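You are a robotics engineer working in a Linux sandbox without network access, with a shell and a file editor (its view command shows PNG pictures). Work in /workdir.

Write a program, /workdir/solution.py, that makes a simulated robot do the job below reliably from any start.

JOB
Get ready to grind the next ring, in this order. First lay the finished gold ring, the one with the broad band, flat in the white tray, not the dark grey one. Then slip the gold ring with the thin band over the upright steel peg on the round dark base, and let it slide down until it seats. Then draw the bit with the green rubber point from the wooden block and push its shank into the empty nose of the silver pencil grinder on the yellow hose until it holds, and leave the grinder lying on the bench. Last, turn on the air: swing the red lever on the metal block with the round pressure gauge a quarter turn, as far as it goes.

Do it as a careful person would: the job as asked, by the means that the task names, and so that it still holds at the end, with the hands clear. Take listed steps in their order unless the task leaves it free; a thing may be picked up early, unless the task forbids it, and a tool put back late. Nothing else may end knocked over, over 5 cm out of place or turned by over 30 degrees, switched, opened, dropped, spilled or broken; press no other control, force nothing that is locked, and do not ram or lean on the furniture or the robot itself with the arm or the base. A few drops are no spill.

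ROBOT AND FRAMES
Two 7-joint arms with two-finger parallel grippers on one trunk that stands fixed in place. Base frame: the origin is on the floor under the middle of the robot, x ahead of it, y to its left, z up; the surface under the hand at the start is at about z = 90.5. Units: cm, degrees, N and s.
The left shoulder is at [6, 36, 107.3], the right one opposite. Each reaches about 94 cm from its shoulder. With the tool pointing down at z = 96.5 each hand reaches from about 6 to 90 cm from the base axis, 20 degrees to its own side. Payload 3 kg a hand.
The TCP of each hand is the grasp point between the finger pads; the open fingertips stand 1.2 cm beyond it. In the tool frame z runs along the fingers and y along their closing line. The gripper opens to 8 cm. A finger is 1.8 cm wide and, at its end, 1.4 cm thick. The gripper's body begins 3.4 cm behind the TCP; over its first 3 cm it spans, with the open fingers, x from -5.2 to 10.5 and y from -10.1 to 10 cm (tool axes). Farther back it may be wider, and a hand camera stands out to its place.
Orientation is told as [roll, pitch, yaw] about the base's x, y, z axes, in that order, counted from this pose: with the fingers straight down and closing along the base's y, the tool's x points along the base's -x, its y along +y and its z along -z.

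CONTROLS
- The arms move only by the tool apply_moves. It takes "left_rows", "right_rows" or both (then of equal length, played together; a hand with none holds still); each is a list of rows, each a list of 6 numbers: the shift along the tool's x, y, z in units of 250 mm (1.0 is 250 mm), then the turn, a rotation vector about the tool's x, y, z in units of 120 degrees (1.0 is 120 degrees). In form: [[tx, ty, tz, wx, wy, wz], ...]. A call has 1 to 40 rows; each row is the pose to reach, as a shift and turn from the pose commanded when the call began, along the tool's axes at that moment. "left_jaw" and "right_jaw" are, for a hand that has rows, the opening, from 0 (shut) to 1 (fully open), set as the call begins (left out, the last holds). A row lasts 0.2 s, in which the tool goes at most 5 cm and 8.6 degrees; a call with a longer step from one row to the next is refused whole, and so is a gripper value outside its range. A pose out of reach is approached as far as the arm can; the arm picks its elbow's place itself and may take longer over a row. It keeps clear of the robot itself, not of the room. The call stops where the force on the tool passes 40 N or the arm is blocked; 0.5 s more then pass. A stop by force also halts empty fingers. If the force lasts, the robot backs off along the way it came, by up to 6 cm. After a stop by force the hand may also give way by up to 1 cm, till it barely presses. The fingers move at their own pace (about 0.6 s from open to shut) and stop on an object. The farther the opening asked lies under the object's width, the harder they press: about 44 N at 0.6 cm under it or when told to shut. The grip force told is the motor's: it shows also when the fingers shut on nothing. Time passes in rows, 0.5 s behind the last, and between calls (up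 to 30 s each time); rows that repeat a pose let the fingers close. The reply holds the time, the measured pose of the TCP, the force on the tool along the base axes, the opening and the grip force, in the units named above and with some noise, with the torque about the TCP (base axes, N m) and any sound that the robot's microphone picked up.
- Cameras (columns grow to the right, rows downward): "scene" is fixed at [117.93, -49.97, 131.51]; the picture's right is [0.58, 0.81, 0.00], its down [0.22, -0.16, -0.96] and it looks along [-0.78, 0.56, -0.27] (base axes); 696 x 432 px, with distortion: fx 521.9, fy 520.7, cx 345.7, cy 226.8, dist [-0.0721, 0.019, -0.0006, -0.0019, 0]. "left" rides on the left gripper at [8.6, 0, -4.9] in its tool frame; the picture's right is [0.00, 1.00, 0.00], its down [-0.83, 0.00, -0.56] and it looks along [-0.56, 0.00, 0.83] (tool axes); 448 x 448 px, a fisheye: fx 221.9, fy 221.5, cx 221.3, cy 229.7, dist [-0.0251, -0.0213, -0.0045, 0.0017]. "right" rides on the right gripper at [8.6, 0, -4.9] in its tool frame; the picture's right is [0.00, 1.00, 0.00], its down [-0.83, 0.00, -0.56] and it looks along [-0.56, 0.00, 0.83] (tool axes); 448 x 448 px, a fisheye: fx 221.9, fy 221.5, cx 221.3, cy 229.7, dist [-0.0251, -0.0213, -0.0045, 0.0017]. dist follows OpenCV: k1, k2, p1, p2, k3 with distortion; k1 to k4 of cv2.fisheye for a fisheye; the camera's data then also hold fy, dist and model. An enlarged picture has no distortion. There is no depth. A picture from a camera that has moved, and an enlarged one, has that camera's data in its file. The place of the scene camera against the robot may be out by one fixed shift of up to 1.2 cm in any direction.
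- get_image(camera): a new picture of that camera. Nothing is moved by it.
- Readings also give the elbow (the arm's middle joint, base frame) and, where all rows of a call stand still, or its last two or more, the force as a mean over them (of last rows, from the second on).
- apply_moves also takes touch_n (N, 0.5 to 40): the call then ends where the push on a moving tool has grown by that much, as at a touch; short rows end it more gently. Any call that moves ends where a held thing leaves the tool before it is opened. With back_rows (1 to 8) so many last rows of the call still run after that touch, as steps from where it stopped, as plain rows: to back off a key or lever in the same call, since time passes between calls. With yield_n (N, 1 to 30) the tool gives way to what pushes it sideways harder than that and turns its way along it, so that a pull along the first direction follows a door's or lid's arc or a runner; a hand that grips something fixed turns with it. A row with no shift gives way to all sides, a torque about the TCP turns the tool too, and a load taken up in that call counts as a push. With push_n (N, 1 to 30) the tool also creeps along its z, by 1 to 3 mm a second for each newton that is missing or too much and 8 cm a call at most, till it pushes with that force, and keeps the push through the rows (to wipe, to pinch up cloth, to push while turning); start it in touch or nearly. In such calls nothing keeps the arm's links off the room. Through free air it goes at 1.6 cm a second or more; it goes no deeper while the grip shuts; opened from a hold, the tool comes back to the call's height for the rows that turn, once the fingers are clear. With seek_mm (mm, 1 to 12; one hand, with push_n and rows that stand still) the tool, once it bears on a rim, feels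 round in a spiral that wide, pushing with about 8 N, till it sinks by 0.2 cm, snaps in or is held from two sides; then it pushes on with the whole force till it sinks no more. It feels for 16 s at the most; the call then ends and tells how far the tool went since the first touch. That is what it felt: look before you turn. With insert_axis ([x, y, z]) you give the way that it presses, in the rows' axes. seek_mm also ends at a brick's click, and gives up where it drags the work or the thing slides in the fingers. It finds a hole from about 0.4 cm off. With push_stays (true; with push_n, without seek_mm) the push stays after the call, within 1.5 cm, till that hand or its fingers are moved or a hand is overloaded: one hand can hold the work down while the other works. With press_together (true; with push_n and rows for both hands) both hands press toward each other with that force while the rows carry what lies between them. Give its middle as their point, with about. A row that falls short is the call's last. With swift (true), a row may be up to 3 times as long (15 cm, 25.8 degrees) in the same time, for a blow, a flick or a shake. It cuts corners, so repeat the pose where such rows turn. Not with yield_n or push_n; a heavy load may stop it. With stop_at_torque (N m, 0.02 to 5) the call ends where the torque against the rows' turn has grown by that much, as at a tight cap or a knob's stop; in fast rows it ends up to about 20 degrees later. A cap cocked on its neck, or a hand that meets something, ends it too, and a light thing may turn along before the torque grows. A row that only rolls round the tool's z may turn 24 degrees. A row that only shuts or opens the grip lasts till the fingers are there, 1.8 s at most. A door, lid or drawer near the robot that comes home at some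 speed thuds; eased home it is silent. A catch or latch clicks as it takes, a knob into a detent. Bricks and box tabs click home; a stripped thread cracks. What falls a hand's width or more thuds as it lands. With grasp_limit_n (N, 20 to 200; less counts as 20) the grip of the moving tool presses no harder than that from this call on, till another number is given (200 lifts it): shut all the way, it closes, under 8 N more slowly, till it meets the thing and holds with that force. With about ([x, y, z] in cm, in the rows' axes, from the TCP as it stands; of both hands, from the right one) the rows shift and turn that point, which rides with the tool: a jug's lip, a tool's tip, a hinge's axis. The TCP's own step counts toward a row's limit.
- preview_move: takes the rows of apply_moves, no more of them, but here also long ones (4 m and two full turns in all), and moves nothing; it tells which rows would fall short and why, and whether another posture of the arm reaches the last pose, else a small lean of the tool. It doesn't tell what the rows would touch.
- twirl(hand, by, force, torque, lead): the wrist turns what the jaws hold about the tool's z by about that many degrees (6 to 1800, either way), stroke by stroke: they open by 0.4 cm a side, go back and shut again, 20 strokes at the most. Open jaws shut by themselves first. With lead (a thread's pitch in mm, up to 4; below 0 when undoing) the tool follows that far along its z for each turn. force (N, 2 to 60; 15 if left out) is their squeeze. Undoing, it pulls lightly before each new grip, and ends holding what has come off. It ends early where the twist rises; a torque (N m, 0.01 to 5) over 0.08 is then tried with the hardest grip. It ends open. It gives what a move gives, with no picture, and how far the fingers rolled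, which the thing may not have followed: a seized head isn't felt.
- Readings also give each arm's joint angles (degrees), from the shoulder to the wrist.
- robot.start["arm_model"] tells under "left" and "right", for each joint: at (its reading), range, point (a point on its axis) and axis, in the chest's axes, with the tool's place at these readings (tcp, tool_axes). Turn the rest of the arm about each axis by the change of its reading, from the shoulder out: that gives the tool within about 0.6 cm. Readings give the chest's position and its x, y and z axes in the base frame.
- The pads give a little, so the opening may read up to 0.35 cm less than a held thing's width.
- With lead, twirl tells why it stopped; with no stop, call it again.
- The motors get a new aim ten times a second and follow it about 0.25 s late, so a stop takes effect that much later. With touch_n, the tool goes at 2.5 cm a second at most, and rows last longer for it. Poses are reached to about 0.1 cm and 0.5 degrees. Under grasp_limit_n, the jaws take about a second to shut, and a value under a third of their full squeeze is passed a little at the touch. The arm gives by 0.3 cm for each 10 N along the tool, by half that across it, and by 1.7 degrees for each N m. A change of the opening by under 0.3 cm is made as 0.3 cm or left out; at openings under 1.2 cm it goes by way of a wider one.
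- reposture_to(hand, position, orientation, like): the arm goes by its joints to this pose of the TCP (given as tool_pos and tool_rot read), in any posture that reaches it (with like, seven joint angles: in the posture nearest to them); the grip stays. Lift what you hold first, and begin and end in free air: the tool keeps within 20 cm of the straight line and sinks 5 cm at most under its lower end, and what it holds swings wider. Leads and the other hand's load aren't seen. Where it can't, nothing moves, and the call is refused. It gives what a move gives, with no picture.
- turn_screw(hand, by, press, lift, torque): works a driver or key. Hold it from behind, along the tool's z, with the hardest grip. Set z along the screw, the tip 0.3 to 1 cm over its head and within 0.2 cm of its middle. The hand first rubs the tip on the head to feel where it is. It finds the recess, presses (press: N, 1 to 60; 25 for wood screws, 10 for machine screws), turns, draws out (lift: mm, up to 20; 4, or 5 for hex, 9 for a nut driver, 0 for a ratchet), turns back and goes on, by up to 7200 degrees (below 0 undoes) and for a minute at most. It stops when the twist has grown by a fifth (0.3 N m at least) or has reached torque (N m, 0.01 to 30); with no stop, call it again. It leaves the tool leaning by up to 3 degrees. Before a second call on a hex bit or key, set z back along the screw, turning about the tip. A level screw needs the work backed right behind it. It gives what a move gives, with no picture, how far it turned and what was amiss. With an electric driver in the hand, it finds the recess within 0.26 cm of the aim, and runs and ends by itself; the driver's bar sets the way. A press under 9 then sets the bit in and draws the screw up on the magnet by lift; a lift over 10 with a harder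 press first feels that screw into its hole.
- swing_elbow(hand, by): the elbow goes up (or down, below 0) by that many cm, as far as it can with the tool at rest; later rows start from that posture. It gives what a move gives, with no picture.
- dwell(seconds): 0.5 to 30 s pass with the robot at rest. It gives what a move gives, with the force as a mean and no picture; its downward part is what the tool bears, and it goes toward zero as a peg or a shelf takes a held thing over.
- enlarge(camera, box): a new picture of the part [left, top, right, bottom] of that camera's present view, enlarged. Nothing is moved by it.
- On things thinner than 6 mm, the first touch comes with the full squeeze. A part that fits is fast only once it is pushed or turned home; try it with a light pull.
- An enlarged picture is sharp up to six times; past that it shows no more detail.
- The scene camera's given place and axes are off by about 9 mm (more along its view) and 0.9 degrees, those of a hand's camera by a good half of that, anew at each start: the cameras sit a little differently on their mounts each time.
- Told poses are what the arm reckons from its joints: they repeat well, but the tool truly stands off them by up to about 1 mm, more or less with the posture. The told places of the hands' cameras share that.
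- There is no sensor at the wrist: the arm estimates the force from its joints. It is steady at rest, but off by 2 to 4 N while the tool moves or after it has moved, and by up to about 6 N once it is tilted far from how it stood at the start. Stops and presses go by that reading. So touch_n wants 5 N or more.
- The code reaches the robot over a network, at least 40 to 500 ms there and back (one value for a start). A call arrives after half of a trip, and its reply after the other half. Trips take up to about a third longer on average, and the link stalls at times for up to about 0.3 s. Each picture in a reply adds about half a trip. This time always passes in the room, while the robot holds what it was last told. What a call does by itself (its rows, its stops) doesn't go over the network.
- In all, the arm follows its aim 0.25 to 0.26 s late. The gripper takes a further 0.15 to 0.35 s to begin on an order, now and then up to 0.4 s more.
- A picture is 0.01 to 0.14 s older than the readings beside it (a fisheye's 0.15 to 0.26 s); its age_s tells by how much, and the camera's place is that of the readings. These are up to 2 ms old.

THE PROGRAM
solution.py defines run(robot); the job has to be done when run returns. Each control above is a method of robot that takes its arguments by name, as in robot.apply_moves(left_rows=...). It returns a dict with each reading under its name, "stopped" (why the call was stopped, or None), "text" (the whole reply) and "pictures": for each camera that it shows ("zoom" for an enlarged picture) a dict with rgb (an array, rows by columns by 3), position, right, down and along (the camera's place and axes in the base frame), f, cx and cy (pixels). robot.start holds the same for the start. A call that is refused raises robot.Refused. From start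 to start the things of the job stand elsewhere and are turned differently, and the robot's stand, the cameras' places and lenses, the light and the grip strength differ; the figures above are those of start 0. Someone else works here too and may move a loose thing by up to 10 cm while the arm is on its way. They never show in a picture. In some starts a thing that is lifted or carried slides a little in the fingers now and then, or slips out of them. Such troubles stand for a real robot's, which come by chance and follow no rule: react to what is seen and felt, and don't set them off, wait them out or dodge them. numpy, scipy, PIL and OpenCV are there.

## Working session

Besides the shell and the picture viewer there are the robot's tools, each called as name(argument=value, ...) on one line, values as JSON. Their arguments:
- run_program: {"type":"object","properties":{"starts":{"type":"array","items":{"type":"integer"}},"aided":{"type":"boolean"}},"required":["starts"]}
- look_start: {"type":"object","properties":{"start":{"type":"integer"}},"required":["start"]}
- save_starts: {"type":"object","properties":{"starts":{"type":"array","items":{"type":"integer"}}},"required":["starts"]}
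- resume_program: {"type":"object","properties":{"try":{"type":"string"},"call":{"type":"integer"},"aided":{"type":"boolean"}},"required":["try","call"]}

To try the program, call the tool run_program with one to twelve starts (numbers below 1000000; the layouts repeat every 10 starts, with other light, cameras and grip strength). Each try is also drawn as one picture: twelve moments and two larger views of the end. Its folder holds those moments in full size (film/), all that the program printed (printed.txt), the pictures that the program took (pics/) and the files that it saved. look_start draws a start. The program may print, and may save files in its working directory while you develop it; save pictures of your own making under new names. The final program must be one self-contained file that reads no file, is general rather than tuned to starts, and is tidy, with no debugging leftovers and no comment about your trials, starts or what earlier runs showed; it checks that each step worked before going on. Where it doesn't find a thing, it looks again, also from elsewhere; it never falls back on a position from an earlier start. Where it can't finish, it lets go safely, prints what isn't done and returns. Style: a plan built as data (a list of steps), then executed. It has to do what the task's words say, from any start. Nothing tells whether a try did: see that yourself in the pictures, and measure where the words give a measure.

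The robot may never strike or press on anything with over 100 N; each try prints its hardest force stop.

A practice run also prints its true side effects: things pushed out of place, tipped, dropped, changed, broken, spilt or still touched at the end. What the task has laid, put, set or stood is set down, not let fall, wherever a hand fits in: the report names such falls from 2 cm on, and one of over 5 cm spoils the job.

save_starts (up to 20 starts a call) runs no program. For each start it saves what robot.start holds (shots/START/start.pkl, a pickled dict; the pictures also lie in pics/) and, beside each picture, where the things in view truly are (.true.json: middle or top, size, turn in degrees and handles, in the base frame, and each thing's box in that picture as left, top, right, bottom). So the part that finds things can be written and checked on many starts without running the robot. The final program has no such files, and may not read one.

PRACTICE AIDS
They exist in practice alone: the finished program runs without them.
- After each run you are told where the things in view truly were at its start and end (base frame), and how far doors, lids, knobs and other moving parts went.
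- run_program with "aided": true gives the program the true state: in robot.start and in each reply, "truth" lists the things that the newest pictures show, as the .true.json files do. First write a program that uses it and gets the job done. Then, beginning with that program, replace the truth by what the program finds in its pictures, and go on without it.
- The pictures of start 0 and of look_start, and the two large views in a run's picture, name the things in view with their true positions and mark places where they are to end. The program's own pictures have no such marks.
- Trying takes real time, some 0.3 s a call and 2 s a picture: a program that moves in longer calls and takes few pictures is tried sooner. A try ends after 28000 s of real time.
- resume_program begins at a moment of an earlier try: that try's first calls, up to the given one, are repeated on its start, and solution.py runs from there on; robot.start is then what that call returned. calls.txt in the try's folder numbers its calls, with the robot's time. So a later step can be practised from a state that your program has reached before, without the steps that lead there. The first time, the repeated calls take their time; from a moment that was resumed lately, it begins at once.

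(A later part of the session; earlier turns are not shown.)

```bash
cd /workdir && cat src/10_view.py src/20_calib.py src/30_fit.py
```

```text
# ---------------------------------------------------------------- geometry

SIDEWAYS, UP = np.array([0.0, 1.0, 0.0]), np.array([0.0, 0.0, 1.0])
FINGERS_DOWN = np.diag([-1.0, 1.0, -1.0])


def unit(v):
    v = np.asarray(v, float)
    return v / np.linalg.norm(v, axis=-1, keepdims=True)


def spin(axis, degrees):
    return Rotation.from_rotvec(unit(axis) * degrees, degrees=True).as_matrix()


def facing(yaw=0.0, lean=0.0, roll=0.0):
    """Tool axes with the fingers leaning `lean` degrees towards the heading `yaw`."""
    return Rotation.from_euler("xyz", [roll, -lean, yaw], degrees=True).as_matrix() @ FINGERS_DOWN


def heading(v):
    return float(np.degrees(np.arctan2(v[1], v[0])))


def along(yaw):
    return np.array([np.cos(np.radians(yaw)), np.sin(np.radians(yaw)), 0.0])


def wrap(degrees, period=360.0):
    return (degrees + period / 2) % period - period / 2


def angle_between(a, b):
    return float(np.degrees(np.arccos(np.clip(unit(a) @ unit(b), -1, 1))))


def across(axis):
    """Two unit vectors square to `axis` and to each other."""
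    a = unit(np.cross(axis, UP if abs(axis[2]) < 0.9 else [1.0, 0.0, 0.0]))
    return a, np.cross(axis, a)


def frame_of(first, second):
    """Axes whose x lies along `first` and whose y lies as near to `second` as it can."""
    third = unit(np.cross(first, second))
    return np.stack([unit(first), np.cross(third, unit(first)), third], 1)


def turn_onto(start, goal):
    """The least turn that brings one direction onto another."""
    return Rotation.align_vectors([goal], [start])[0].as_matrix()


def at_height(point, z):
    return np.array([point[0], point[1], z], float)


def apart(a, b):
    """Distance on the bench's plan."""
    return float(np.hypot(a[0] - b[0], a[1] - b[1]))


# ---------------------------------------------------------------- pictures

class View:
    """A picture with its camera; `mount` corrects the camera's told place and axes, `cast` is the bench's tone in it."""

    def __init__(self, picture, mount=None, cast=0.0):
        self.picture, self.cast, self._slopes = picture, cast, {}
        self.rgb = picture["rgb"]
        self.focal = np.array([picture["f"], picture.get("fy", picture["f"])], float)
        self.middle = np.array([picture["cx"], picture["cy"]], float)
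        self.fisheye = picture["dist"] if picture.get("model") == "fisheye" else None
        told = np.array([picture[k] for k in ("right", "down", "along")], float)
        mount = np.zeros(6) if mount is None else mount
        self.eye = np.array(picture["position"], float) + mount[:3] @ told
        self.axes = Rotation.from_rotvec(mount[3:], degrees=True).as_matrix() @ told

    def seen_from(self, place, axes):
        """The same view in the frame of a tool at this pose."""
        view = copy.copy(self)
        view.eye, view.axes = (self.eye - place) @ axes, self.axes @ axes
        return view

    def _stretch(self, angle):
        return np.polyval([*self.fisheye[::-1], 1.0], angle * angle)

    def project(self, points):
        local = (np.asarray(points, float) - self.eye) @ self.axes.T
        if self.fisheye is None:
            return local[..., :2] / np.maximum(local[..., 2:], 1e-6) * self.focal + self.middle
        side = np.maximum(np.hypot(local[..., 0], local[..., 1]), 1e-9)
        angle = np.minimum(np.arctan2(side, local[..., 2]), 1.4)
        return local[..., :2] * (angle * self._stretch(angle) / side)[..., None] * self.focal + self.middle

    def rays(self, pixels):
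        flat = (np.asarray(pixels, float) - self.middle) / self.focal
        if self.fisheye is None:
            return unit(np.concatenate([flat, np.ones_like(flat[..., :1])], -1) @ self.axes)
        bent = np.maximum(np.linalg.norm(flat, axis=-1, keepdims=True), 1e-9)
        angle = bent
        for _ in range(10):
            angle = bent / self._stretch(angle)
        return np.concatenate([flat * np.sin(angle) / bent, np.cos(angle)], -1) @ self.axes

    def on_level(self, pixels, z):
        """Where the rays through these pixels meet the level plane at height z."""
        rays = self.rays(pixels)
        return self.eye + rays * (z - self.eye[2]) / np.minimum(rays[..., 2:], -1e-3)

    def shows(self, pixels, margin=2):
        """Whether pixels lie in the picture; in a whole fisheye, also clear of the hand's own parts."""
        u, v = pixels[..., 0], pixels[..., 1]
        rows, columns = self.rgb.shape[:2]
        inside = (u >= margin) & (u < columns - margin) & (v >= margin) & (v < rows - margin)
        if self.fisheye is not None:
            radius = np.linalg.norm((pixels - self.middle) / self.focal, axis=-1)
            inside &= (radius < 0.97) & (v < self.middle[1] + 0.2 * self.focal[1])
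        return inside

    def slopes(self, colour, scale):
        """Slopes of a colour's tint and of the brightness, along rows, then columns; a clean step gives its height."""
        if (colour, scale) not in self._slopes:
            smooth = blur(np.dstack([tint(colour, tones(self.rgb) - self.cast), tones(self.rgb)[..., 2]]), scale)
            down, right = np.gradient(smooth, axis=(0, 1))
            self._slopes[colour, scale] = np.dstack([right, down]) * np.float32(2.5 * np.hypot(scale, 1))
        return self._slopes[colour, scale]

    def sample(self, points):
        """Colours at an array of points in the room, and which of them the picture shows."""
        pixels = self.project(points).astype(np.float32)
        colours = cv2.remap(self.rgb, pixels[..., 0], pixels[..., 1], cv2.INTER_CUBIC, borderMode=cv2.BORDER_REPLICATE)
        return colours, self.shows(pixels)

    def tint(self, colour, points):
        return tint(colour, tones(self.sample(points)[0]) - self.cast)


class Plan:
    """A level grid at height z, on which pictures are laid out as if seen from straight above."""

    def __init__(self, middle, half, cell, z):
        self.cell, self.z = cell, z
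        half = np.broadcast_to(half, 2)
        self.corner = np.array(middle[:2], float) - half
        self.shape = tuple(int(round(2 * h / cell)) + 1 for h in half)
        rows, columns = np.indices(self.shape)
        self.points = self.point(np.stack([columns, rows], -1))

    def point(self, pixels):
        xy = self.corner + np.asarray(pixels, float)[..., ::-1] * self.cell
        return np.concatenate([xy, np.full_like(xy[..., :1], self.z)], -1)

    def pixel(self, points):
        return ((np.asarray(points, float)[..., :2] - self.corner) / self.cell)[..., ::-1]

    def draw(self, view):
        return view.sample(self.points)


def blur(image, sigma):
    return cv2.GaussianBlur(np.asarray(image, np.float32), (0, 0), sigma)


def disc(radius):
    size = 2 * int(round(radius)) + 1
    return cv2.getStructuringElement(cv2.MORPH_ELLIPSE, (size, size))


def shrunk(mask, radius):
    return cv2.erode(mask.astype(np.uint8), disc(radius), borderValue=0) > 0


def grown(mask, radius):
    return cv2.dilate(mask.astype(np.uint8), disc(radius)) > 0


def ramp(values, low, high):
    return np.clip((values - low) / (high - low), 0, 1)


def tones(rgb):
    """Red over green, green over blue, and brightness, all as logarithms."""
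    logs = np.log(np.asarray(rgb, np.float32) + 6)
    return np.stack([logs[..., 0] - logs[..., 1], logs[..., 1] - logs[..., 2], logs.mean(-1)], -1)


def tint(name, tone):
    """How well each pixel fits a named colour, up to 1, from its tones less those of the bench."""
    red, yellow, light = np.moveaxis(np.float32(tone), -1, 0)
    if name == "gold":
        return ramp(red, 0.02, 0.17) * ramp(red, 0.6, 0.4) * ramp(yellow, 0.75, 0.5) * ramp(yellow, -0.06, 0.06)
    if name == "green":
        return ramp(red, -0.08, -0.5) * ramp(yellow, 0.0, 0.2)
    if name == "red":
        return ramp(red, 0.15, 0.8) * ramp(yellow, 0.4, 0.2)
    if name == "yellow":
        return ramp(yellow, 0.3, 0.9) * ramp(np.abs(red), 0.4, 0.25)
    if name == "white":
        return ramp(red - yellow, 0.0, 0.05) * ramp(np.hypot(red, yellow), 0.2, 0.14) * ramp(light, -0.8, -0.45)
    if name == "warm":
        return ramp(red, 0.0, 0.15)
    if name == "brown":
        return ramp(red, 0.22, 0.4)
    if name == "cold":
        return ramp(red, -0.15, -0.5)
    if name == "grey":
        return ramp(np.hypot(red, yellow), 0.3, 0.15)
    if name == "edge":
        return ramp(np.hypot(*np.gradient(light)), 0.02, 0.1)
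    return ramp(light, -0.3, -1.3) * ramp(np.hypot(red, yellow), 0.7, 0.4)


# ---------------------------------------------------------------- where a hand's camera really sits

def texture(plan, view):
    colours, shown = plan.draw(view)
    grey = tones(colours)[..., 2]
    return np.clip(blur(grey, 1.0) - blur(grey, 6.0), -0.12, 0.12), shown


def matched_marks(plan, views, reach):
    """Marks on the bench that several views share: rows of (mark, view, pixel column, pixel row)."""
    half = 14
    layers = [texture(plan, view) for view in views]
    usable = [shrunk(shown, half + reach + 2) for _, shown in layers]
    rows, mark = [], 0
    for first, (layer, _) in enumerate(layers):
        corners = cv2.goodFeaturesToTrack(layer, 120, 0.003, 14, mask=usable[first].astype(np.uint8), blockSize=11)
        for u, v in ([] if corners is None else corners[:, 0].astype(int)):
            patch = layer[v - half:v + half + 1, u - half:u + half + 1]
            seen = [(first, np.array([u, v], float))]
            for other, (image, _) in enumerate(layers):
                wide = half + reach
                window = image[max(v - wide, 0):v + wide + 1, max(u - wide, 0):u + wide + 1]
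                if other == first or not usable[other][v, u] or window.shape != (2 * wide + 1,) * 2:
                    continue
                score = cv2.matchTemplate(window, patch, cv2.TM_CCOEFF_NORMED)
                j, i = np.unravel_index(score.argmax(), score.shape)
                if score[j, i] > 0.8 and 0 < i < 2 * reach and 0 < j < 2 * reach:
                    offset = [i + peak_offset(score[j, i - 1:i + 2]), j + peak_offset(score[j - 1:j + 2, i])]
                    seen.append((other, np.array([u, v]) + offset - reach))
            if len(seen) > 2:
                rows += [(mark, k, *views[k].project(plan.point(pixel))) for k, pixel in seen]
                mark += 1
    return np.array(rows).reshape(-1, 4)


def peak_offset(three):
    bend = three[0] - 2 * three[1] + three[2]
    return 0.5 * (three[0] - three[2]) / bend if bend < 0 else 0.0


def fit_mount(pictures, middle):
    """The camera's shift and turn on its mount, and the bench's height, that make all pictures agree."""
    guess = np.r_[np.zeros(6), BENCH_Z]
    prior, spread = guess.copy(), np.array([0.7, 0.7, 1.2, 0.6, 0.6, 0.6, 0.3])
    for reach in (24, 10, 5):
        plan = Plan(middle, 22.0, 0.1, guess[6])
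        rows = matched_marks(plan, [View(p, guess[:6]) for p in pictures], reach)
        require(len(rows) >= 60, "the bench shows too few marks")
        marks, owners = rows[:, 0].astype(int), rows[:, 1].astype(int)
        counts = np.bincount(marks)

        def misses(x):
            spots = np.zeros((len(rows), 2))
            for k, picture in enumerate(pictures):
                spots[owners == k] = View(picture, x[:6]).on_level(rows[owners == k, 2:], x[6])[:, :2]
            means = np.stack([np.bincount(marks, spots[:, i]) / counts for i in (0, 1)], -1)
            return np.r_[(spots - means[marks]).ravel() / 0.03, (x - prior) / spread]

        for scale in (10.0, 3.0, 1.0):
            guess = least_squares(misses, guess, loss="cauchy", f_scale=scale).x
    require(np.median(np.abs(misses(guess))) < 3, "the pictures of the bench don't agree")
    return guess[:6], float(guess[6])


def bench_tone(views, middle):
    plan = Plan(middle, 8.0, 0.5, BENCH_Z)
    return np.median(np.concatenate([tones(colours[shown]) for colours, shown in map(plan.draw, views)]), 0)


# ---------------------------------------------------------------- fitting a shape's outline to pictures
# A shape is a function from its parameters to a list of parts (sections, colour). The sections are an array of
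# cross-sections, each a ring of points; what lies between two neighbours is convex. The colour is one of tint's
# names, "steel" for a part known by its edges alone, or None for a part that only hides those before it in the list.

def hulls(pixels):
    """For each two neighbouring sections, the indices of their outline's corners among all the part's points."""
    count = pixels.shape[1]
    return [cv2.convexHull(pixels[k:k + 2].reshape(-1, 2).astype(np.float32), returnPoints=False)[:, 0] + k * count
            for k in range(len(pixels) - 1)]


def silhouette(view, sections):
    pixels = np.clip(view.project(sections), -2000, 2000)
    mask = np.zeros(view.rgb.shape[:2], np.uint8)
    for hull in hulls(pixels):
        cv2.fillConvexPoly(mask, np.round(pixels.reshape(-1, 2)[hull] * 16).astype(np.int32), 1, shift=4)
    return mask > 0


def lookup(image, pixels):
    pixels = np.atleast_3d(pixels.T).T.astype(np.float32)
    return cv2.remap(image, pixels[..., 0], pixels[..., 1], cv2.INTER_LINEAR)


class Outline:
    """Evenly spaced points on the visible outline of one part in one view."""

    def __init__(self, view, parts, number, spacing=5.0):
        self.view, self.number, self.colour = view, number, parts[number][1]
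        pixels = view.project(parts[number][0])
        flat, corners = pixels.reshape(-1, 2), hulls(pixels)
        first, last = np.concatenate(corners), np.concatenate([np.roll(hull, -1) for hull in corners])
        lengths = np.clip(np.linalg.norm(flat[last] - flat[first], axis=1), 1e-6, 600)
        ends = np.cumsum(lengths)
        marks = np.arange(0, ends[-1], spacing)
        side = np.searchsorted(ends, marks, "right")
        first, last, share = first[side], last[side], 1 - ((ends[side] - marks) / lengths[side])[:, None]
        points = flat[first] * (1 - share) + flat[last] * share
        normals = unit((flat[last] - flat[first])[:, ::-1] * [1, -1] + 1e-9)
        own = silhouette(view, parts[number][0]).astype(np.float32)
        free = (lookup(own, points + 1.8 * normals)[0] < 0.5) & view.shows(points, 4)
        for sections, _ in parts[number + 1:]:
            free &= lookup(grown(silhouette(view, sections), 3).astype(np.float32), points)[0] < 0.5
        self.first, self.last, self.share, self.normals = first[free], last[free], share[free], normals[free]

    def pixels(self, parts):
        points = parts[self.number][0].reshape(-1, 3)
        return self.view.project(points[self.first] * (1 - self.share) + points[self.last] * self.share)

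    def steps(self, pixels, scale):
        """How much the part's colour, and the brightness, change across the outline at these pixels."""
        slopes = lookup(self.view.slopes(self.colour, scale), pixels)
        rise = slopes[..., :2] * self.normals[:, :1] + slopes[..., 2:] * self.normals[:, 1:]
        return -rise[..., 0], np.abs(rise[..., 1])

    def strength(self, pixels, scale):
        colour, light = self.steps(pixels, scale)
        if self.colour == "steel":
            return np.log1p(np.minimum(light, 0.8) / 0.1)
        return 1.6 * np.log1p(np.maximum(colour, 0) / 0.3) + 0.4 * np.log1p(np.minimum(light, 0.8) / 0.1)


def fit_outline(shape, start, spread, views, coarsest=12.0):
    """The parameters, near `start` by about `spread`, whose outline lies best on the pictures' edges, and the share
    of the outline that has an edge under it. The search narrows from `coarsest` pixels to a fraction of one."""
    start, spread = np.array(start, float), np.array(spread, float)
    best, chance = start, np.random.default_rng(0)
    for width in np.geomspace(coarsest, 0.6, 7):
        parts = shape(best)
        outlines = [Outline(view, parts, k) for view in views for k, (_, colour) in enumerate(parts) if colour]
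        outlines = [outline for outline in outlines if len(outline.normals)]
        if sum(len(outline.normals) for outline in outlines) < 12:
            return best, 0.0
        nudged = [shape(best + nudge) for nudge in np.diag(spread * 0.01)]
        pixels = [outline.pixels(parts) for outline in outlines]
        motion = [np.stack([o.pixels(n) - p for n in nudged]) * 100 for o, p in zip(outlines, pixels)]
        outward = np.concatenate([(m * o.normals).sum(-1) for m, o in zip(motion, outlines)], 1)
        stiffness = outward @ outward.T / outward.shape[1] / width ** 2 + np.eye(len(start))
        tries = chance.multivariate_normal(np.zeros(len(start)), np.linalg.inv(stiffness), 1200) * 0.8
        scale = max(0.8, round(0.35 * width))
        score = sum(o.strength(p + np.tensordot(tries, m, 1), scale).sum(1) for o, p, m in zip(outlines, pixels, motion))
        score = 150 * score / outward.shape[1] - 0.5 * ((tries + (best - start) / spread) ** 2).sum(1)
        weights = np.exp(score - score.max())
        best = best + spread * (weights @ tries) / weights.sum()
    backed = []
    for outline in outlines:
        near = outline.pixels(shape(best)) + np.arange(-2, 3)[:, None, None] * outline.normals
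        colour, light = outline.steps(near, 1)
        backed.append((light > 0.08 if outline.colour == "steel" else colour > 0.2).any(0))
    return best, float(np.concatenate(backed).mean())
```

```bash
cd /workdir && cat src/35_shapes.py src/40_search.py src/45_measure.py; cat dev/build.sh dev/lg.sh
```

```text
# ---------------------------------------------------------------- the shapes of the things (cm)

BROAD_BAND, THIN_BAND = 0.64, 0.385
PEG_BASE, PEG_HEIGHT = 1.88, 8.52
BIT_HEAD, BIT_STANDING, BIT_LENGTH = 1.68, 2.9, 4.07


def turned(origin, axis, profile, sides=32):
    """Sections of a turned part; the profile holds (distance along the axis, radius)."""
    axis, profile = unit(axis), np.array(profile, float)
    a, b = across(axis)
    angles = np.linspace(0, 2 * np.pi, sides, endpoint=False)[:, None]
    return origin + profile[:, :1, None] * axis + profile[:, 1:, None] * (np.cos(angles) * a + np.sin(angles) * b)


def ring_sections(middle, axis, band):
    angles = np.linspace(0, 2 * np.pi, 12, endpoint=False)
    squared = [np.sign(v) * np.abs(v) ** (2 / 3) for v in (np.sin(angles), np.cos(angles))]
    sections = turned(middle, axis, np.stack([band / 2 * squared[0], 0.9 + 0.097 * squared[1]], 1), 40).swapaxes(0, 1)
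    return np.concatenate([sections, sections[:1]])


def block(middle, axes, half):
    corners = np.array([[[x, y, z] for y, z in ((-1, -1), (-1, 1), (1, 1), (1, -1))] for x in (-1, 1)])
    return middle + (corners * half) @ axes.T


def finger_parts(place, axes, opening):
    return [(block(place + axes @ [0, side * (opening / 2 + 0.7), 0.2], axes, [0.9, 0.7, 1.05]), None) for side in (-1, 1)]


def tilted(axis, by):
    """An axis, leant by two small amounts square to it."""
    return unit(axis + np.asarray(by) @ across(axis))


def peg_parts(foot):
    dome = [(PEG_HEIGHT - 0.34 + 0.34 * np.sin(a), 0.27 + 0.34 * np.cos(a)) for a in np.radians([0, 30, 60, 90])]
    return [(turned(foot, UP, [(0, 3.55), (PEG_BASE - 0.15, 3.55), (PEG_BASE, 3.4)], 48), "dark"),
            (turned(foot, UP, [(PEG_BASE, 0.98), *dome]), "steel")]


def tray_parts(foot, yaw):
    angles = np.radians(np.linspace(0, 90, 5) + 90 * np.arange(4)[:, None]).ravel()
    corners = np.repeat([[1, 1], [-1, 1], [-1, -1], [1, -1]], 5, 0)
    rims = [np.c_[corners * (np.array([5.9, 3.9]) - inset) + np.c_[np.cos(angles), np.sin(angles)], np.full(20, z)]
            for inset, z in ((0.4, 0.0), (0.0, 1.5))]
    return [(foot + np.array(rims) @ spin(UP, yaw).T, "steel")]


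def bit_parts(point, axis, length):
    """`point` is the tip of the green head, and `axis` runs from there down the shank."""
    return [(turned(point, axis, [(BIT_HEAD, 0.15), (length, 0.15)], 16), "steel"),
            (turned(point, axis, [(0, 0.095), (0.69, 0.31), (BIT_HEAD, 0.31)], 24), "green")]


def nose_parts(tip, axis, length=5.0):
    """The grinder's front end; `axis` runs out of the nose."""
    return [(turned(tip, axis, [(-length, 0.8), (-2.17, 0.8), (-1.87, 0.61), (-1.4, 0.61)]), "steel"),
            (turned(tip, axis, [(-1.4, 0.775), (-0.98, 0.775), (-0.9, 0.7)]), "dark"),
            (turned(tip, axis, [(-0.9, 0.41), (0, 0.41)]), "dark")]


def grinder_parts(tip, axis):
    tail = [(-14.9, 0.5), (-14.5, 0.68), (-12.55, 0.72), (-12.5, 0.52), (-10.7, 0.8), (-10.4, 0.86), (-8.7, 0.86)]
    return [(turned(tip, axis, [(-15.6, 0.3), (-14.9, 0.3)], 16), "yellow"), (turned(tip, axis, tail, 16), "steel"),
            *nose_parts(tip, axis, 8.7)]


def lever_parts(middle, yaw):
    return [(block(middle, spin(UP, yaw), [2.83, 0.54, 0.24]), "red")]


# ---------------------------------------------------------------- searching the bench

def hoop(inner, outer):
    return lambda u, v: (np.hypot(u, v) >= inner) & (np.hypot(u, v) <= outer)


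def arc(inner, outer, yaw):
    return lambda u, v: hoop(inner, outer)(u, v) & (np.abs(wrap(np.degrees(np.arctan2(v, u)) - yaw)) <= 45)


def bars(start, end, inner, outer):
    return lambda u, v: (u >= start) & (u <= end) & (np.abs(v) >= inner) & (np.abs(v) <= outer)


def border(length, width, breadth):
    return lambda u, v: np.abs(np.maximum(np.abs(u) - length, np.abs(v) - width) - breadth / 2) <= breadth / 2


# How a thing looks from above: at which height over the bench, its reach from its origin, the headings to try, and
# its signs. A sign is a colour, a region, and the colour's shares of that region that count as worst and as best.
Pattern = namedtuple("Pattern", "height reach headings signs")
RING = Pattern(0.3, 2.3, [0], [("warm", hoop(0.65, 1.1), 0.08, 0.6), ("warm", hoop(1.5, 2.3), 0.55, 0.0),
                               ("warm", hoop(0, 0.4), 0.95, 0.45), ("brown", hoop(0, 2.3), 0.15, 0.0),
                               ("cold", hoop(0, 2.3), 0.5, 0.0), ("yellow", hoop(0, 1.1), 0.2, 0.0),
                               *[("warm", arc(0.65, 1.1, yaw), -0.06, 0.15) for yaw in (0, 90, 180, 270)]])
PEG = Pattern(1.8, 6.0, [0], [("dark", hoop(0, 3.3), 0.15, 0.7), ("dark", hoop(4.4, 6.0), 0.45, 0.0),
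                              ("edge", hoop(3.2, 4.0), 0.1, 0.7), ("cold", hoop(0, 6.0), 0.25, 0.0)])
TRAY = Pattern(1.2, 11.0, range(-90, 90, 6), [("white", bars(-6.4, 6.4, 0, 4.4), 0.2, 0.9),
                                              ("white", border(7.2, 5.2, 1.5), 0.8, 0.0),
                                              ("edge", border(6.4, 4.4, 0.8), 0.0, 0.8)])
BIT = Pattern(4.2, 2.5, [0], [("green", hoop(0, 0.4), 0.05, 0.9), ("cold", hoop(1.8, 2.5), 0.45, 0.0)])
FALLEN_BIT = BIT._replace(height=0.3)
GRINDER = Pattern(0.9, 17.0, range(0, 360, 3),
                  [("edge", bars(-14, 0, 0, 0.9), 0.3, 1.0), ("edge", bars(-14, -2, 1.6, 2.6), 0.6, 0.0),
                   ("grey", bars(-14.4, -1, 0, 0.7), 0.75, 1.0), ("yellow", bars(-16.2, -15.3, 0, 0.3), 0.1, 0.9),
                   ("yellow", bars(-14.6, -13, 0, 0.6), 0.3, 0.0)])
LEVER = Pattern(6.4, 5.0, range(0, 180, 6), [("red", bars(-2.6, 2.6, 0, 0.4), 0.3, 1.0),
                                             ("red", border(3.3, 1.0, 1.2), 0.2, 0.0)])
CLEARING = Pattern(0.0, 12.0, [0], [("edge", hoop(0, 6), 0.5, 0.0), ("grey", hoop(0, 9), 0.8, 1.0),
                                    ("dark", hoop(0, 12), 0.25, 0.0), ("white", hoop(0, 9), 0.6, 0.0)])


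def chart(views, plan):
    """The tones on a plan, each cell drawn mostly from the nearest camera that shows it."""
    total, weights = 0.0, 1e-9
    for view in views:
        colours, shown = plan.draw(view)
        weight = (shown * (30 / np.linalg.norm(plan.points - view.eye, axis=-1)) ** 8)[..., None]
        total, weights = total + (tones(colours) - view.cast) * weight, weights + weight
    return total / weights


def search(pattern, views, middle, half, count=1):
    """The likeliest (place, heading) pairs of a pattern within `half` of a point on the bench, best first."""
    cell = float(np.clip(pattern.reach / 30, 0.12, 0.25))
    plan = Plan(middle, np.add(half, pattern.reach), cell, middle[2] + pattern.height)
    tone = blur(chart(views, plan), 0.7)
    layers = {colour: tint(colour, tone) for colour, *_ in pattern.signs}
    reach = int(pattern.reach / cell)
    x, y = np.mgrid[-reach:reach + 1, -reach:reach + 1] * cell
    scores = np.ones((len(pattern.headings), *plan.shape), np.float32)
    for score, (cos, sin, _) in zip(scores, map(along, pattern.headings)):
        for colour, region, worst, best in pattern.signs:
            kernel = np.float32(region(x * cos + y * sin, y * cos - x * sin))
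            score *= ramp(cv2.filter2D(layers[colour], -1, kernel / kernel.sum()), worst, best)
    best = np.where((np.abs(plan.points - middle)[..., :2] <= half).all(-1), scores.max(0), 0)
    found = []
    while len(found) < count and best.max() > 0.12:
        cell_at = np.unravel_index(best.argmax(), best.shape)
        found.append((plan.points[cell_at], pattern.headings[scores[(..., *cell_at)].argmax()]))
        best[np.linalg.norm(plan.points - plan.points[cell_at], axis=-1) < max(2.0, pattern.reach / 2)] = 0
    return found


# ---------------------------------------------------------------- measuring the things
# Each of these starts from a guess, and gives None where the pictures don't show the thing near it.

Ring = namedtuple("Ring", "middle axis band")
Rod = namedtuple("Rod", "tip axis")
Placed = namedtuple("Placed", "place yaw")


def pixels_for(length, view, point):
    return length * view.focal[0] / np.linalg.norm(point - view.eye)


def best_of(fits, enough):
    """The best supported of these (result, support) pairs, if it has enough."""
    best, most = None, enough
    for result, support in fits:
        if support > most:
            best, most = result, support
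        if most > 0.97:
            break
    return best


def around(point, step):
    """A point and its neighbours on the level, nearest first."""
    shifts = sorted(((x, y, 0) for x in (0, -1, 1) for y in (0, -1, 1)), key=np.linalg.norm)
    return point + step * np.array(shifts)


def measure_ring(view, feet, axis=UP, hidden=(), shift=0.3, rise=0.15, tilt=0.02):
    """The gold ring whose lower face lies about at one of these places."""
    def ring(x):
        return Ring(x[:3] + axis * x[3] / 2, tilted(axis, x[4:]), x[3])

    def fit(foot):
        x = [*foot, BROAD_BAND, 0, 0]
        for reach in (0.6 * max(shift, rise), 0.08):
            x, support = fit_outline(lambda x: [(ring_sections(*ring(x)), "gold"), *hidden], x,
                                     [shift, shift, rise, 0.05, tilt, tilt], [view], pixels_for(reach, view, foot))
        return ring(x), support

    return best_of(map(fit, feet), 0.6)


def same_band(ring, band):
    return abs(ring.band - band) < abs(ring.band - (BROAD_BAND + THIN_BAND - band))


def stub_heading(view, ring):
    """Which way the ring's casting stub points; if it doesn't show beside the band, it is in line with the view."""
    headings = np.arange(0, 360, 4)
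    points = ring.middle + np.array([[along(h) * radius for radius in (1.08, 1.12, 1.16)] for h in headings])
    band = grown(silhouette(view, ring_sections(*ring)), 3).astype(np.float32)
    gold = (view.tint("gold", points) * (1 - lookup(band, view.project(points)))).mean(1)
    score = gold + np.roll(gold, 1)
    return float(headings[score.argmax()]) if score.max() > 0.5 else heading(ring.middle - view.eye)


def measure_peg(view, foot, hidden):
    return best_of((fit_outline(lambda x: [*peg_parts(x), *hidden], start, [0.7, 0.7, 0.2], [view],
                                pixels_for(0.5, view, foot)) for start in around(foot, 1.5)[:5]), 0.7)


def measure_tray(view, foot, yaw):
    x = best_of((fit_outline(lambda x: tray_parts(x[:3], x[3]), [*start, yaw], [0.6, 0.6, 0.04, 4], [view],
                             pixels_for(0.5, view, foot)) for start in around(foot, 1.6)), 0.85)
    return None if x is None else Placed(x[:3], x[3])


def green_spot(views):
    """Where the rays to the largest green patch of each picture cross."""
    squares, sums = np.zeros((3, 3)), np.zeros(3)
    for view in views:
        green = shrunk(tint("green", tones(blur(view.rgb, 1.5)) - view.cast) > 0.6, 2)
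        count, _, stats, middles = cv2.connectedComponentsWithStats(np.uint8(green))
        if count < 2:
            return None
        ray = view.rays(middles[1 + stats[1:, cv2.CC_STAT_AREA].argmax()])
        square = np.eye(3) - np.outer(ray, ray)
        squares, sums = squares + square, sums + square @ view.eye
    return np.linalg.solve(squares, sums)


def measure_bit(views, middle, axes, length, shift, tilt):
    """The bit whose green head lies about at `middle`, with `length` of it in sight about along one of these axes."""
    def fit(axis):
        x, support = fit_outline(lambda x: bit_parts(x[:3], tilted(axis, x[3:]), length),
                                 [*(middle - axis * 0.95), 0, 0], [shift] * 3 + list(tilt), views,
                                 pixels_for(max(shift, 0.2), views[0], middle))
        return Rod(x[:3], tilted(axis, x[3:])), support

    return best_of(map(fit, axes), 0.6)


def window(image, rows, columns, cell):
    """For each pixel, the mean over a box that reaches so far from it (cm, from and to) along rows and columns."""
    reach = int(np.abs([rows, columns]).max() / cell) + 1
    steps = np.arange(-reach, reach + 1) * cell
    kernel = np.outer(*[(steps >= low - cell / 2) & (steps <= high + cell / 2) for low, high in (rows, columns)])
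    return cv2.filter2D(image, -1, np.float32(kernel / kernel.sum()), borderType=cv2.BORDER_REPLICATE)


def bit_marks(view, bit):
    """Rays to the point, the shoulder and the shank's end of a bit that lies about like this one, if they show."""
    cell = 0.0125
    lengths, widths = np.arange(-1.2, 5.6, cell), np.arange(-0.5, 0.5, cell)
    strip = bit.tip + lengths[:, None, None] * bit.axis + widths[:, None] * SIDEWAYS

    def mean(image, rows, columns):
        return window(image, rows, columns, cell)

    green = view.tint("green", strip)
    step = mean(green, (0, 0.15), (-0.05, 0.05)) - mean(green, (-0.15, 0), (-0.05, 0.05))
    head = [mean(green, (0.2, 1.4), (-0.2, 0.2)) - mean(green, (-0.8, -0.1), (-0.1, 0.1)) + step,
            mean(green, (-1.0, -0.2), (-0.3, 0.3)) - step]
    point, shoulder = (np.unravel_index(score.argmax(), score.shape) for score in head)

    # The shank is smooth from the shoulder on, so the first edge across it is its end, whatever lies behind.
    slopes = np.linalg.norm(np.gradient(blur(tones(view.sample(strip)[0]), 1.5), axis=(0, 1)), axis=-1)
    crosswise, lengthwise = np.log1p(np.minimum(slopes, 0.06) / 0.01)
    flanks = sum(weight * mean(lengthwise, (0.3, 2.0), (at - 0.01, at + 0.01))[shoulder[0]]
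                 for at, weight in ((-0.22, -1), (-0.14, 1), (0.14, 1), (0.22, -1)))
    column = np.where(np.abs(widths - widths[shoulder[1]]) < 0.12, flanks, -9).argmax()
    edges = mean(crosswise, (0, 0), (-0.1, 0.1))[:, column]
    rows = np.flatnonzero(np.abs(lengths - lengths[point[0]] - BIT_LENGTH) < 0.5)
    firsts = np.array([edges[row] - edges[row - 60:row - 7].max() for row in rows])
    if min(score.max() for score in head) < 1.2 or firsts.max(initial=0) < 0.5:
        return None
    return unit([strip[point], strip[shoulder], strip[rows[firsts.argmax()], column]] - view.eye)


def measure_held_bit(view, bit):
    """The bit between the fingers; it and the view are in the tool's frame. The pads hide the head's sides, so the
    bit's length has to tell how far it is from the camera."""
    rays, slant = bit_marks(view, bit), np.degrees(np.arctan2(bit.axis[0], bit.axis[2]))
    if rays is None:
        return None

    def misses(x):
        outward, _, axis = spin(SIDEWAYS, x[3]).T
        radii = [-0.095, 0.31, 0.15] * np.sign(rays @ axis)
        rims = x[:3] + np.outer([0, BIT_HEAD, BIT_LENGTH], axis) + np.outer(radii, outward)
        off = np.cross(rims - view.eye, rays) / [[0.015], [0.04], [0.015]]
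        return np.r_[off[:, 1], off[2, [0, 2]], (x[3] - slant) / 4, (x[:3] - bit.tip) @ outward / 0.12]

    fit = least_squares(misses, [*bit.tip, slant])
    return Rod(fit.x[:3], spin(SIDEWAYS, fit.x[3])[:, 2]) if fit.cost < 8 else None


def measure_grinder(view, tip, yaw):
    x, support = fit_outline(lambda x: grinder_parts(x[:3], tilted(along(yaw), x[3:])), [*tip, 0, 0],
                             [0.6, 0.6, 0.15, 0.04, 0.02], [view], pixels_for(0.45, view, tip))
    return Rod(x[:3], tilted(along(yaw), x[3:])) if support > 0.6 else None


def measure_nose(view, guesses):
    def fit(nose):
        x, support = fit_outline(lambda x: nose_parts(x[:3], tilted(nose.axis, x[3:])), [*nose.tip, 0, 0],
                                 [0.3, 0.3, 0.3, 0.04, 0.04], [view], pixels_for(0.22, view, nose.tip))
        return Rod(x[:3], tilted(nose.axis, x[3:])), support

    return best_of(map(fit, guesses), 0.55)


def bare_shank(view, nose):
    """How much shank shows between the nose and a green head in line with it."""
    lengths, side = np.arange(0.2, 3.0, 0.02), unit(np.cross(nose.axis, nose.tip - view.eye))
    line = nose.tip + lengths[:, None, None] * nose.axis + np.linspace(-0.15, 0.15, 5)[:, None] * side
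    running = np.cumsum(view.tint("green", line).mean(1) - 0.5)
    return lengths[running.argmin()] if running[running.argmin():].max() - running.min() > 8 else np.inf


def measure_lever(view, middle, yaw):
    """The lever's pivot, told by the bare screw on it, and the way it points from there."""
    x, support = fit_outline(lambda x: lever_parts(x[:3], x[3]), [*middle, yaw], [0.7, 0.7, 0.2, 6], [view],
                             pixels_for(0.6, view, middle))
    ends = [Placed(x[:3] - along(way) * 2.1, way) for way in (x[3], x[3] + 180)]
    reds = [view.tint("red", Plan(end.place, 0.2, 0.05, x[2] + 0.3).points).mean() for end in ends]
    return ends[int(np.argmin(reds))] if support > 0.75 and abs(reds[0] - reds[1]) > 0.2 else None


#!/bin/bash
# dev/build.sh [extra dev files]  -> debug build;   dev/build.sh final -> clean build
cd /workdir; if [ "$1" = final ]; then cat src/[0-9]*.py > solution.py; else cat src/[0-9]*.py "$@" dev/dbg2.py > solution.py; fi; python3 -m py_compile solution.py; wc -l solution.py
#!/bin/bash
# dev/lg.sh run from-pattern nlines : compact log
sed -n "/$2/,\$p" runs/$1/dbg.txt | grep -v 'get_image' | sed -E "s/'(left|right)_rows': //; s/'(left|right)_jaw'/jaw/; s/ t [0-9.]+$//; s/stopped in row [0-9]+ \((left|right) hand\): the force on the tool changed.*/TOUCH/; s/\{'camera': '(.)[a-z]+', 'box.*/\1/; s/( q[0-9.]+){8,}/ q../" | cut -c1-${4:-150} | head -${3:-60}
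```

```bash
cd /workdir && ls runs/024_start52 && cat runs/024_start52/printed.txt | head -30 && wc -l runs/024_start52/dbg.txt && grep -n '!!!' runs/024_start52/dbg.txt | cut -c1-220; cat dev/dbg2.py dev/x_dropgrinder.py
```

```text
calls.txt
dbg.txt
film
film.png
pics
printed.txt
solution.py
views.pkl
Setback while trying to push the green bit into the grinder's nose: the left hand stopped: stopped in row 8 (left hand): the held thing left the tool; the commanded pose is now the measured one
Setback while trying to push the green bit into the grinder's nose: the right hand stopped: stopped in row 5 (left hand): the held thing left the tool; the commanded pose is now the measured one
Setback while trying to push the green bit into the grinder's nose: dropped
Not done: push the green bit into the grinder's nose; leave the grinder lying on the bench; turn on the air
228 runs/024_start52/dbg.txt
80:!!! the left hand stopped: stopped in row 8 (left hand): the held thing left the tool; the commanded pose is now the measured one
124:!!! the right hand stopped: stopped in row 5 (left hand): the held thing left the tool; the commanded pose is now the measured one
216:!!! dropped


# ---- dev only
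import pickle,functools,sys
_F=open('dbg.txt','w'); _N=[0]; _K=[0]
def say(*a): print(*a,file=_F,flush=True)
np.set_printoptions(suppress=True,precision=2,linewidth=250)
class Spy:
    def __init__(s,robot): s._r=robot; s.start=robot.start; s.Refused=robot.Refused; s.truth={}; s.last={}
    def __getattr__(s,n):
        def call(**kw):
            rep=getattr(s._r,n)(**kw); _N[0]+=1
            if n not in('get_image','enlarge','preview_move'):
                hs=[h for h in('left','right') if h+'_rows' in kw or kw.get('hand')==h] or ['left','right']
                say(_N[0],hs[0][0].upper(),{k:(np.round(v,2).tolist() if 'rows' not in k or k=='back_rows' else len(v)) for k,v in kw.items() if k!='hand'},*[f"{rep[h+'_tool_pos']} {rep[h+'_tool_rot']} F{rep[h+'_wrist_force']} w{rep[h+'_width']}" for h in hs],rep['stopped'] or '',rep.get('heard',''),'t',rep['time_s'])
            else: say(_N[0],n,kw)
            if 'seek_mm' in kw: say('   TEXT',rep['text'][:900].replace('\n',' | '),[k for k in rep if not k.startswith(('left','right'))])
            for t in rep.get('truth') or []:
                if 'centre' in t and t['name'] in('rough ring','broad cast ring','green rubber point','pencil air grinder','white ring tray'):
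                    k=(t['centre'],t.get('tilt'))
                    if s.last.get(t['name'])!=k: say('      T',t['name'],*k)
                    s.last[t['name']]=k
            return rep
        return call
def _short(v):
    if isinstance(v,View): return 'view'
    if isinstance(v,(tuple,list)): return '('+' '.join(map(_short,v))+')'
    return f'{v:.2f}' if isinstance(v,float) else str(v)
def _log(f):
    @functools.wraps(f)
    def g(*a,**k):
        r=f(*a,**k); say('   ',f.__name__,_short(r)); return r
    return g
for _n in 'search measure_ring stub_heading measure_peg measure_tray green_spot measure_bit measure_held_bit measure_grinder measure_nose bare_shank measure_lever fit_mount'.split(): globals()[_n]=_log(globals()[_n])
_fit=fit_outline; _FITS=[]
def fit_outline(shape,start,spread,views,coarsest=12.0):
    x,q=_fit(shape,start,spread,views,coarsest); _F.write(f' q{q:.2f}')
    for v in views: _FITS.append((getattr(v,'n',0),q,shape(x)))
    return x,q
_take=Hand.take_picture; _VIEWS={}
def _tp(self,box=None):
    v=_take(self,box); v.n=_N[0]; _VIEWS[v.n]=dict(pic=v.picture,mount=self.mount,cast=self.cast,place=self.place,axes=self.axes,width=self.width,side=self.side,bench=self.bench); return v
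Hand.take_picture=_tp
_init=Setback.__init__
def _sb(self,*a): _init(self,*a); say('!!!',*a)
Setback.__init__=_sb
_run=run
def run(robot):
    spy=Spy(robot)
    try: _run(spy)
    finally: pickle.dump((_VIEWS,_FITS),open('views.pkl','wb'))


# ---- dev: let the grinder fall, then carry on
def _dropg(job):
    if hasattr(job,'dropped'): return
    h=job.right; r=np.random.default_rng(int(abs(h.mount[0])*1e6)); f=r.uniform(.2,1.2)
    p=h.over(job.lever.place+[-8,24,0],12.5); f=min(f,1)
    h.go(h.place+(p-h.place)*f,facing(90*f,35*f),stride=1.5,turn=5.0); h.play(STILL*2,4.0); h.play(STILL,0.0); job.dropped=True; say('DROP',f); raise Setback('dropped')
def _dropg2(job):
    if hasattr(job,'dropped2'): return
    h=job.right; job.left.park(); h.play(STILL*2,4.0); h.play(STILL,0.0); job.dropped2=True; say('DROP2'); raise Setback('dropped')
del PLAN[1:3]
PLAN[1].actions.insert(3,(_dropg,)); PLAN[2].actions.insert(0,(_dropg2,))
TRIES=3
```

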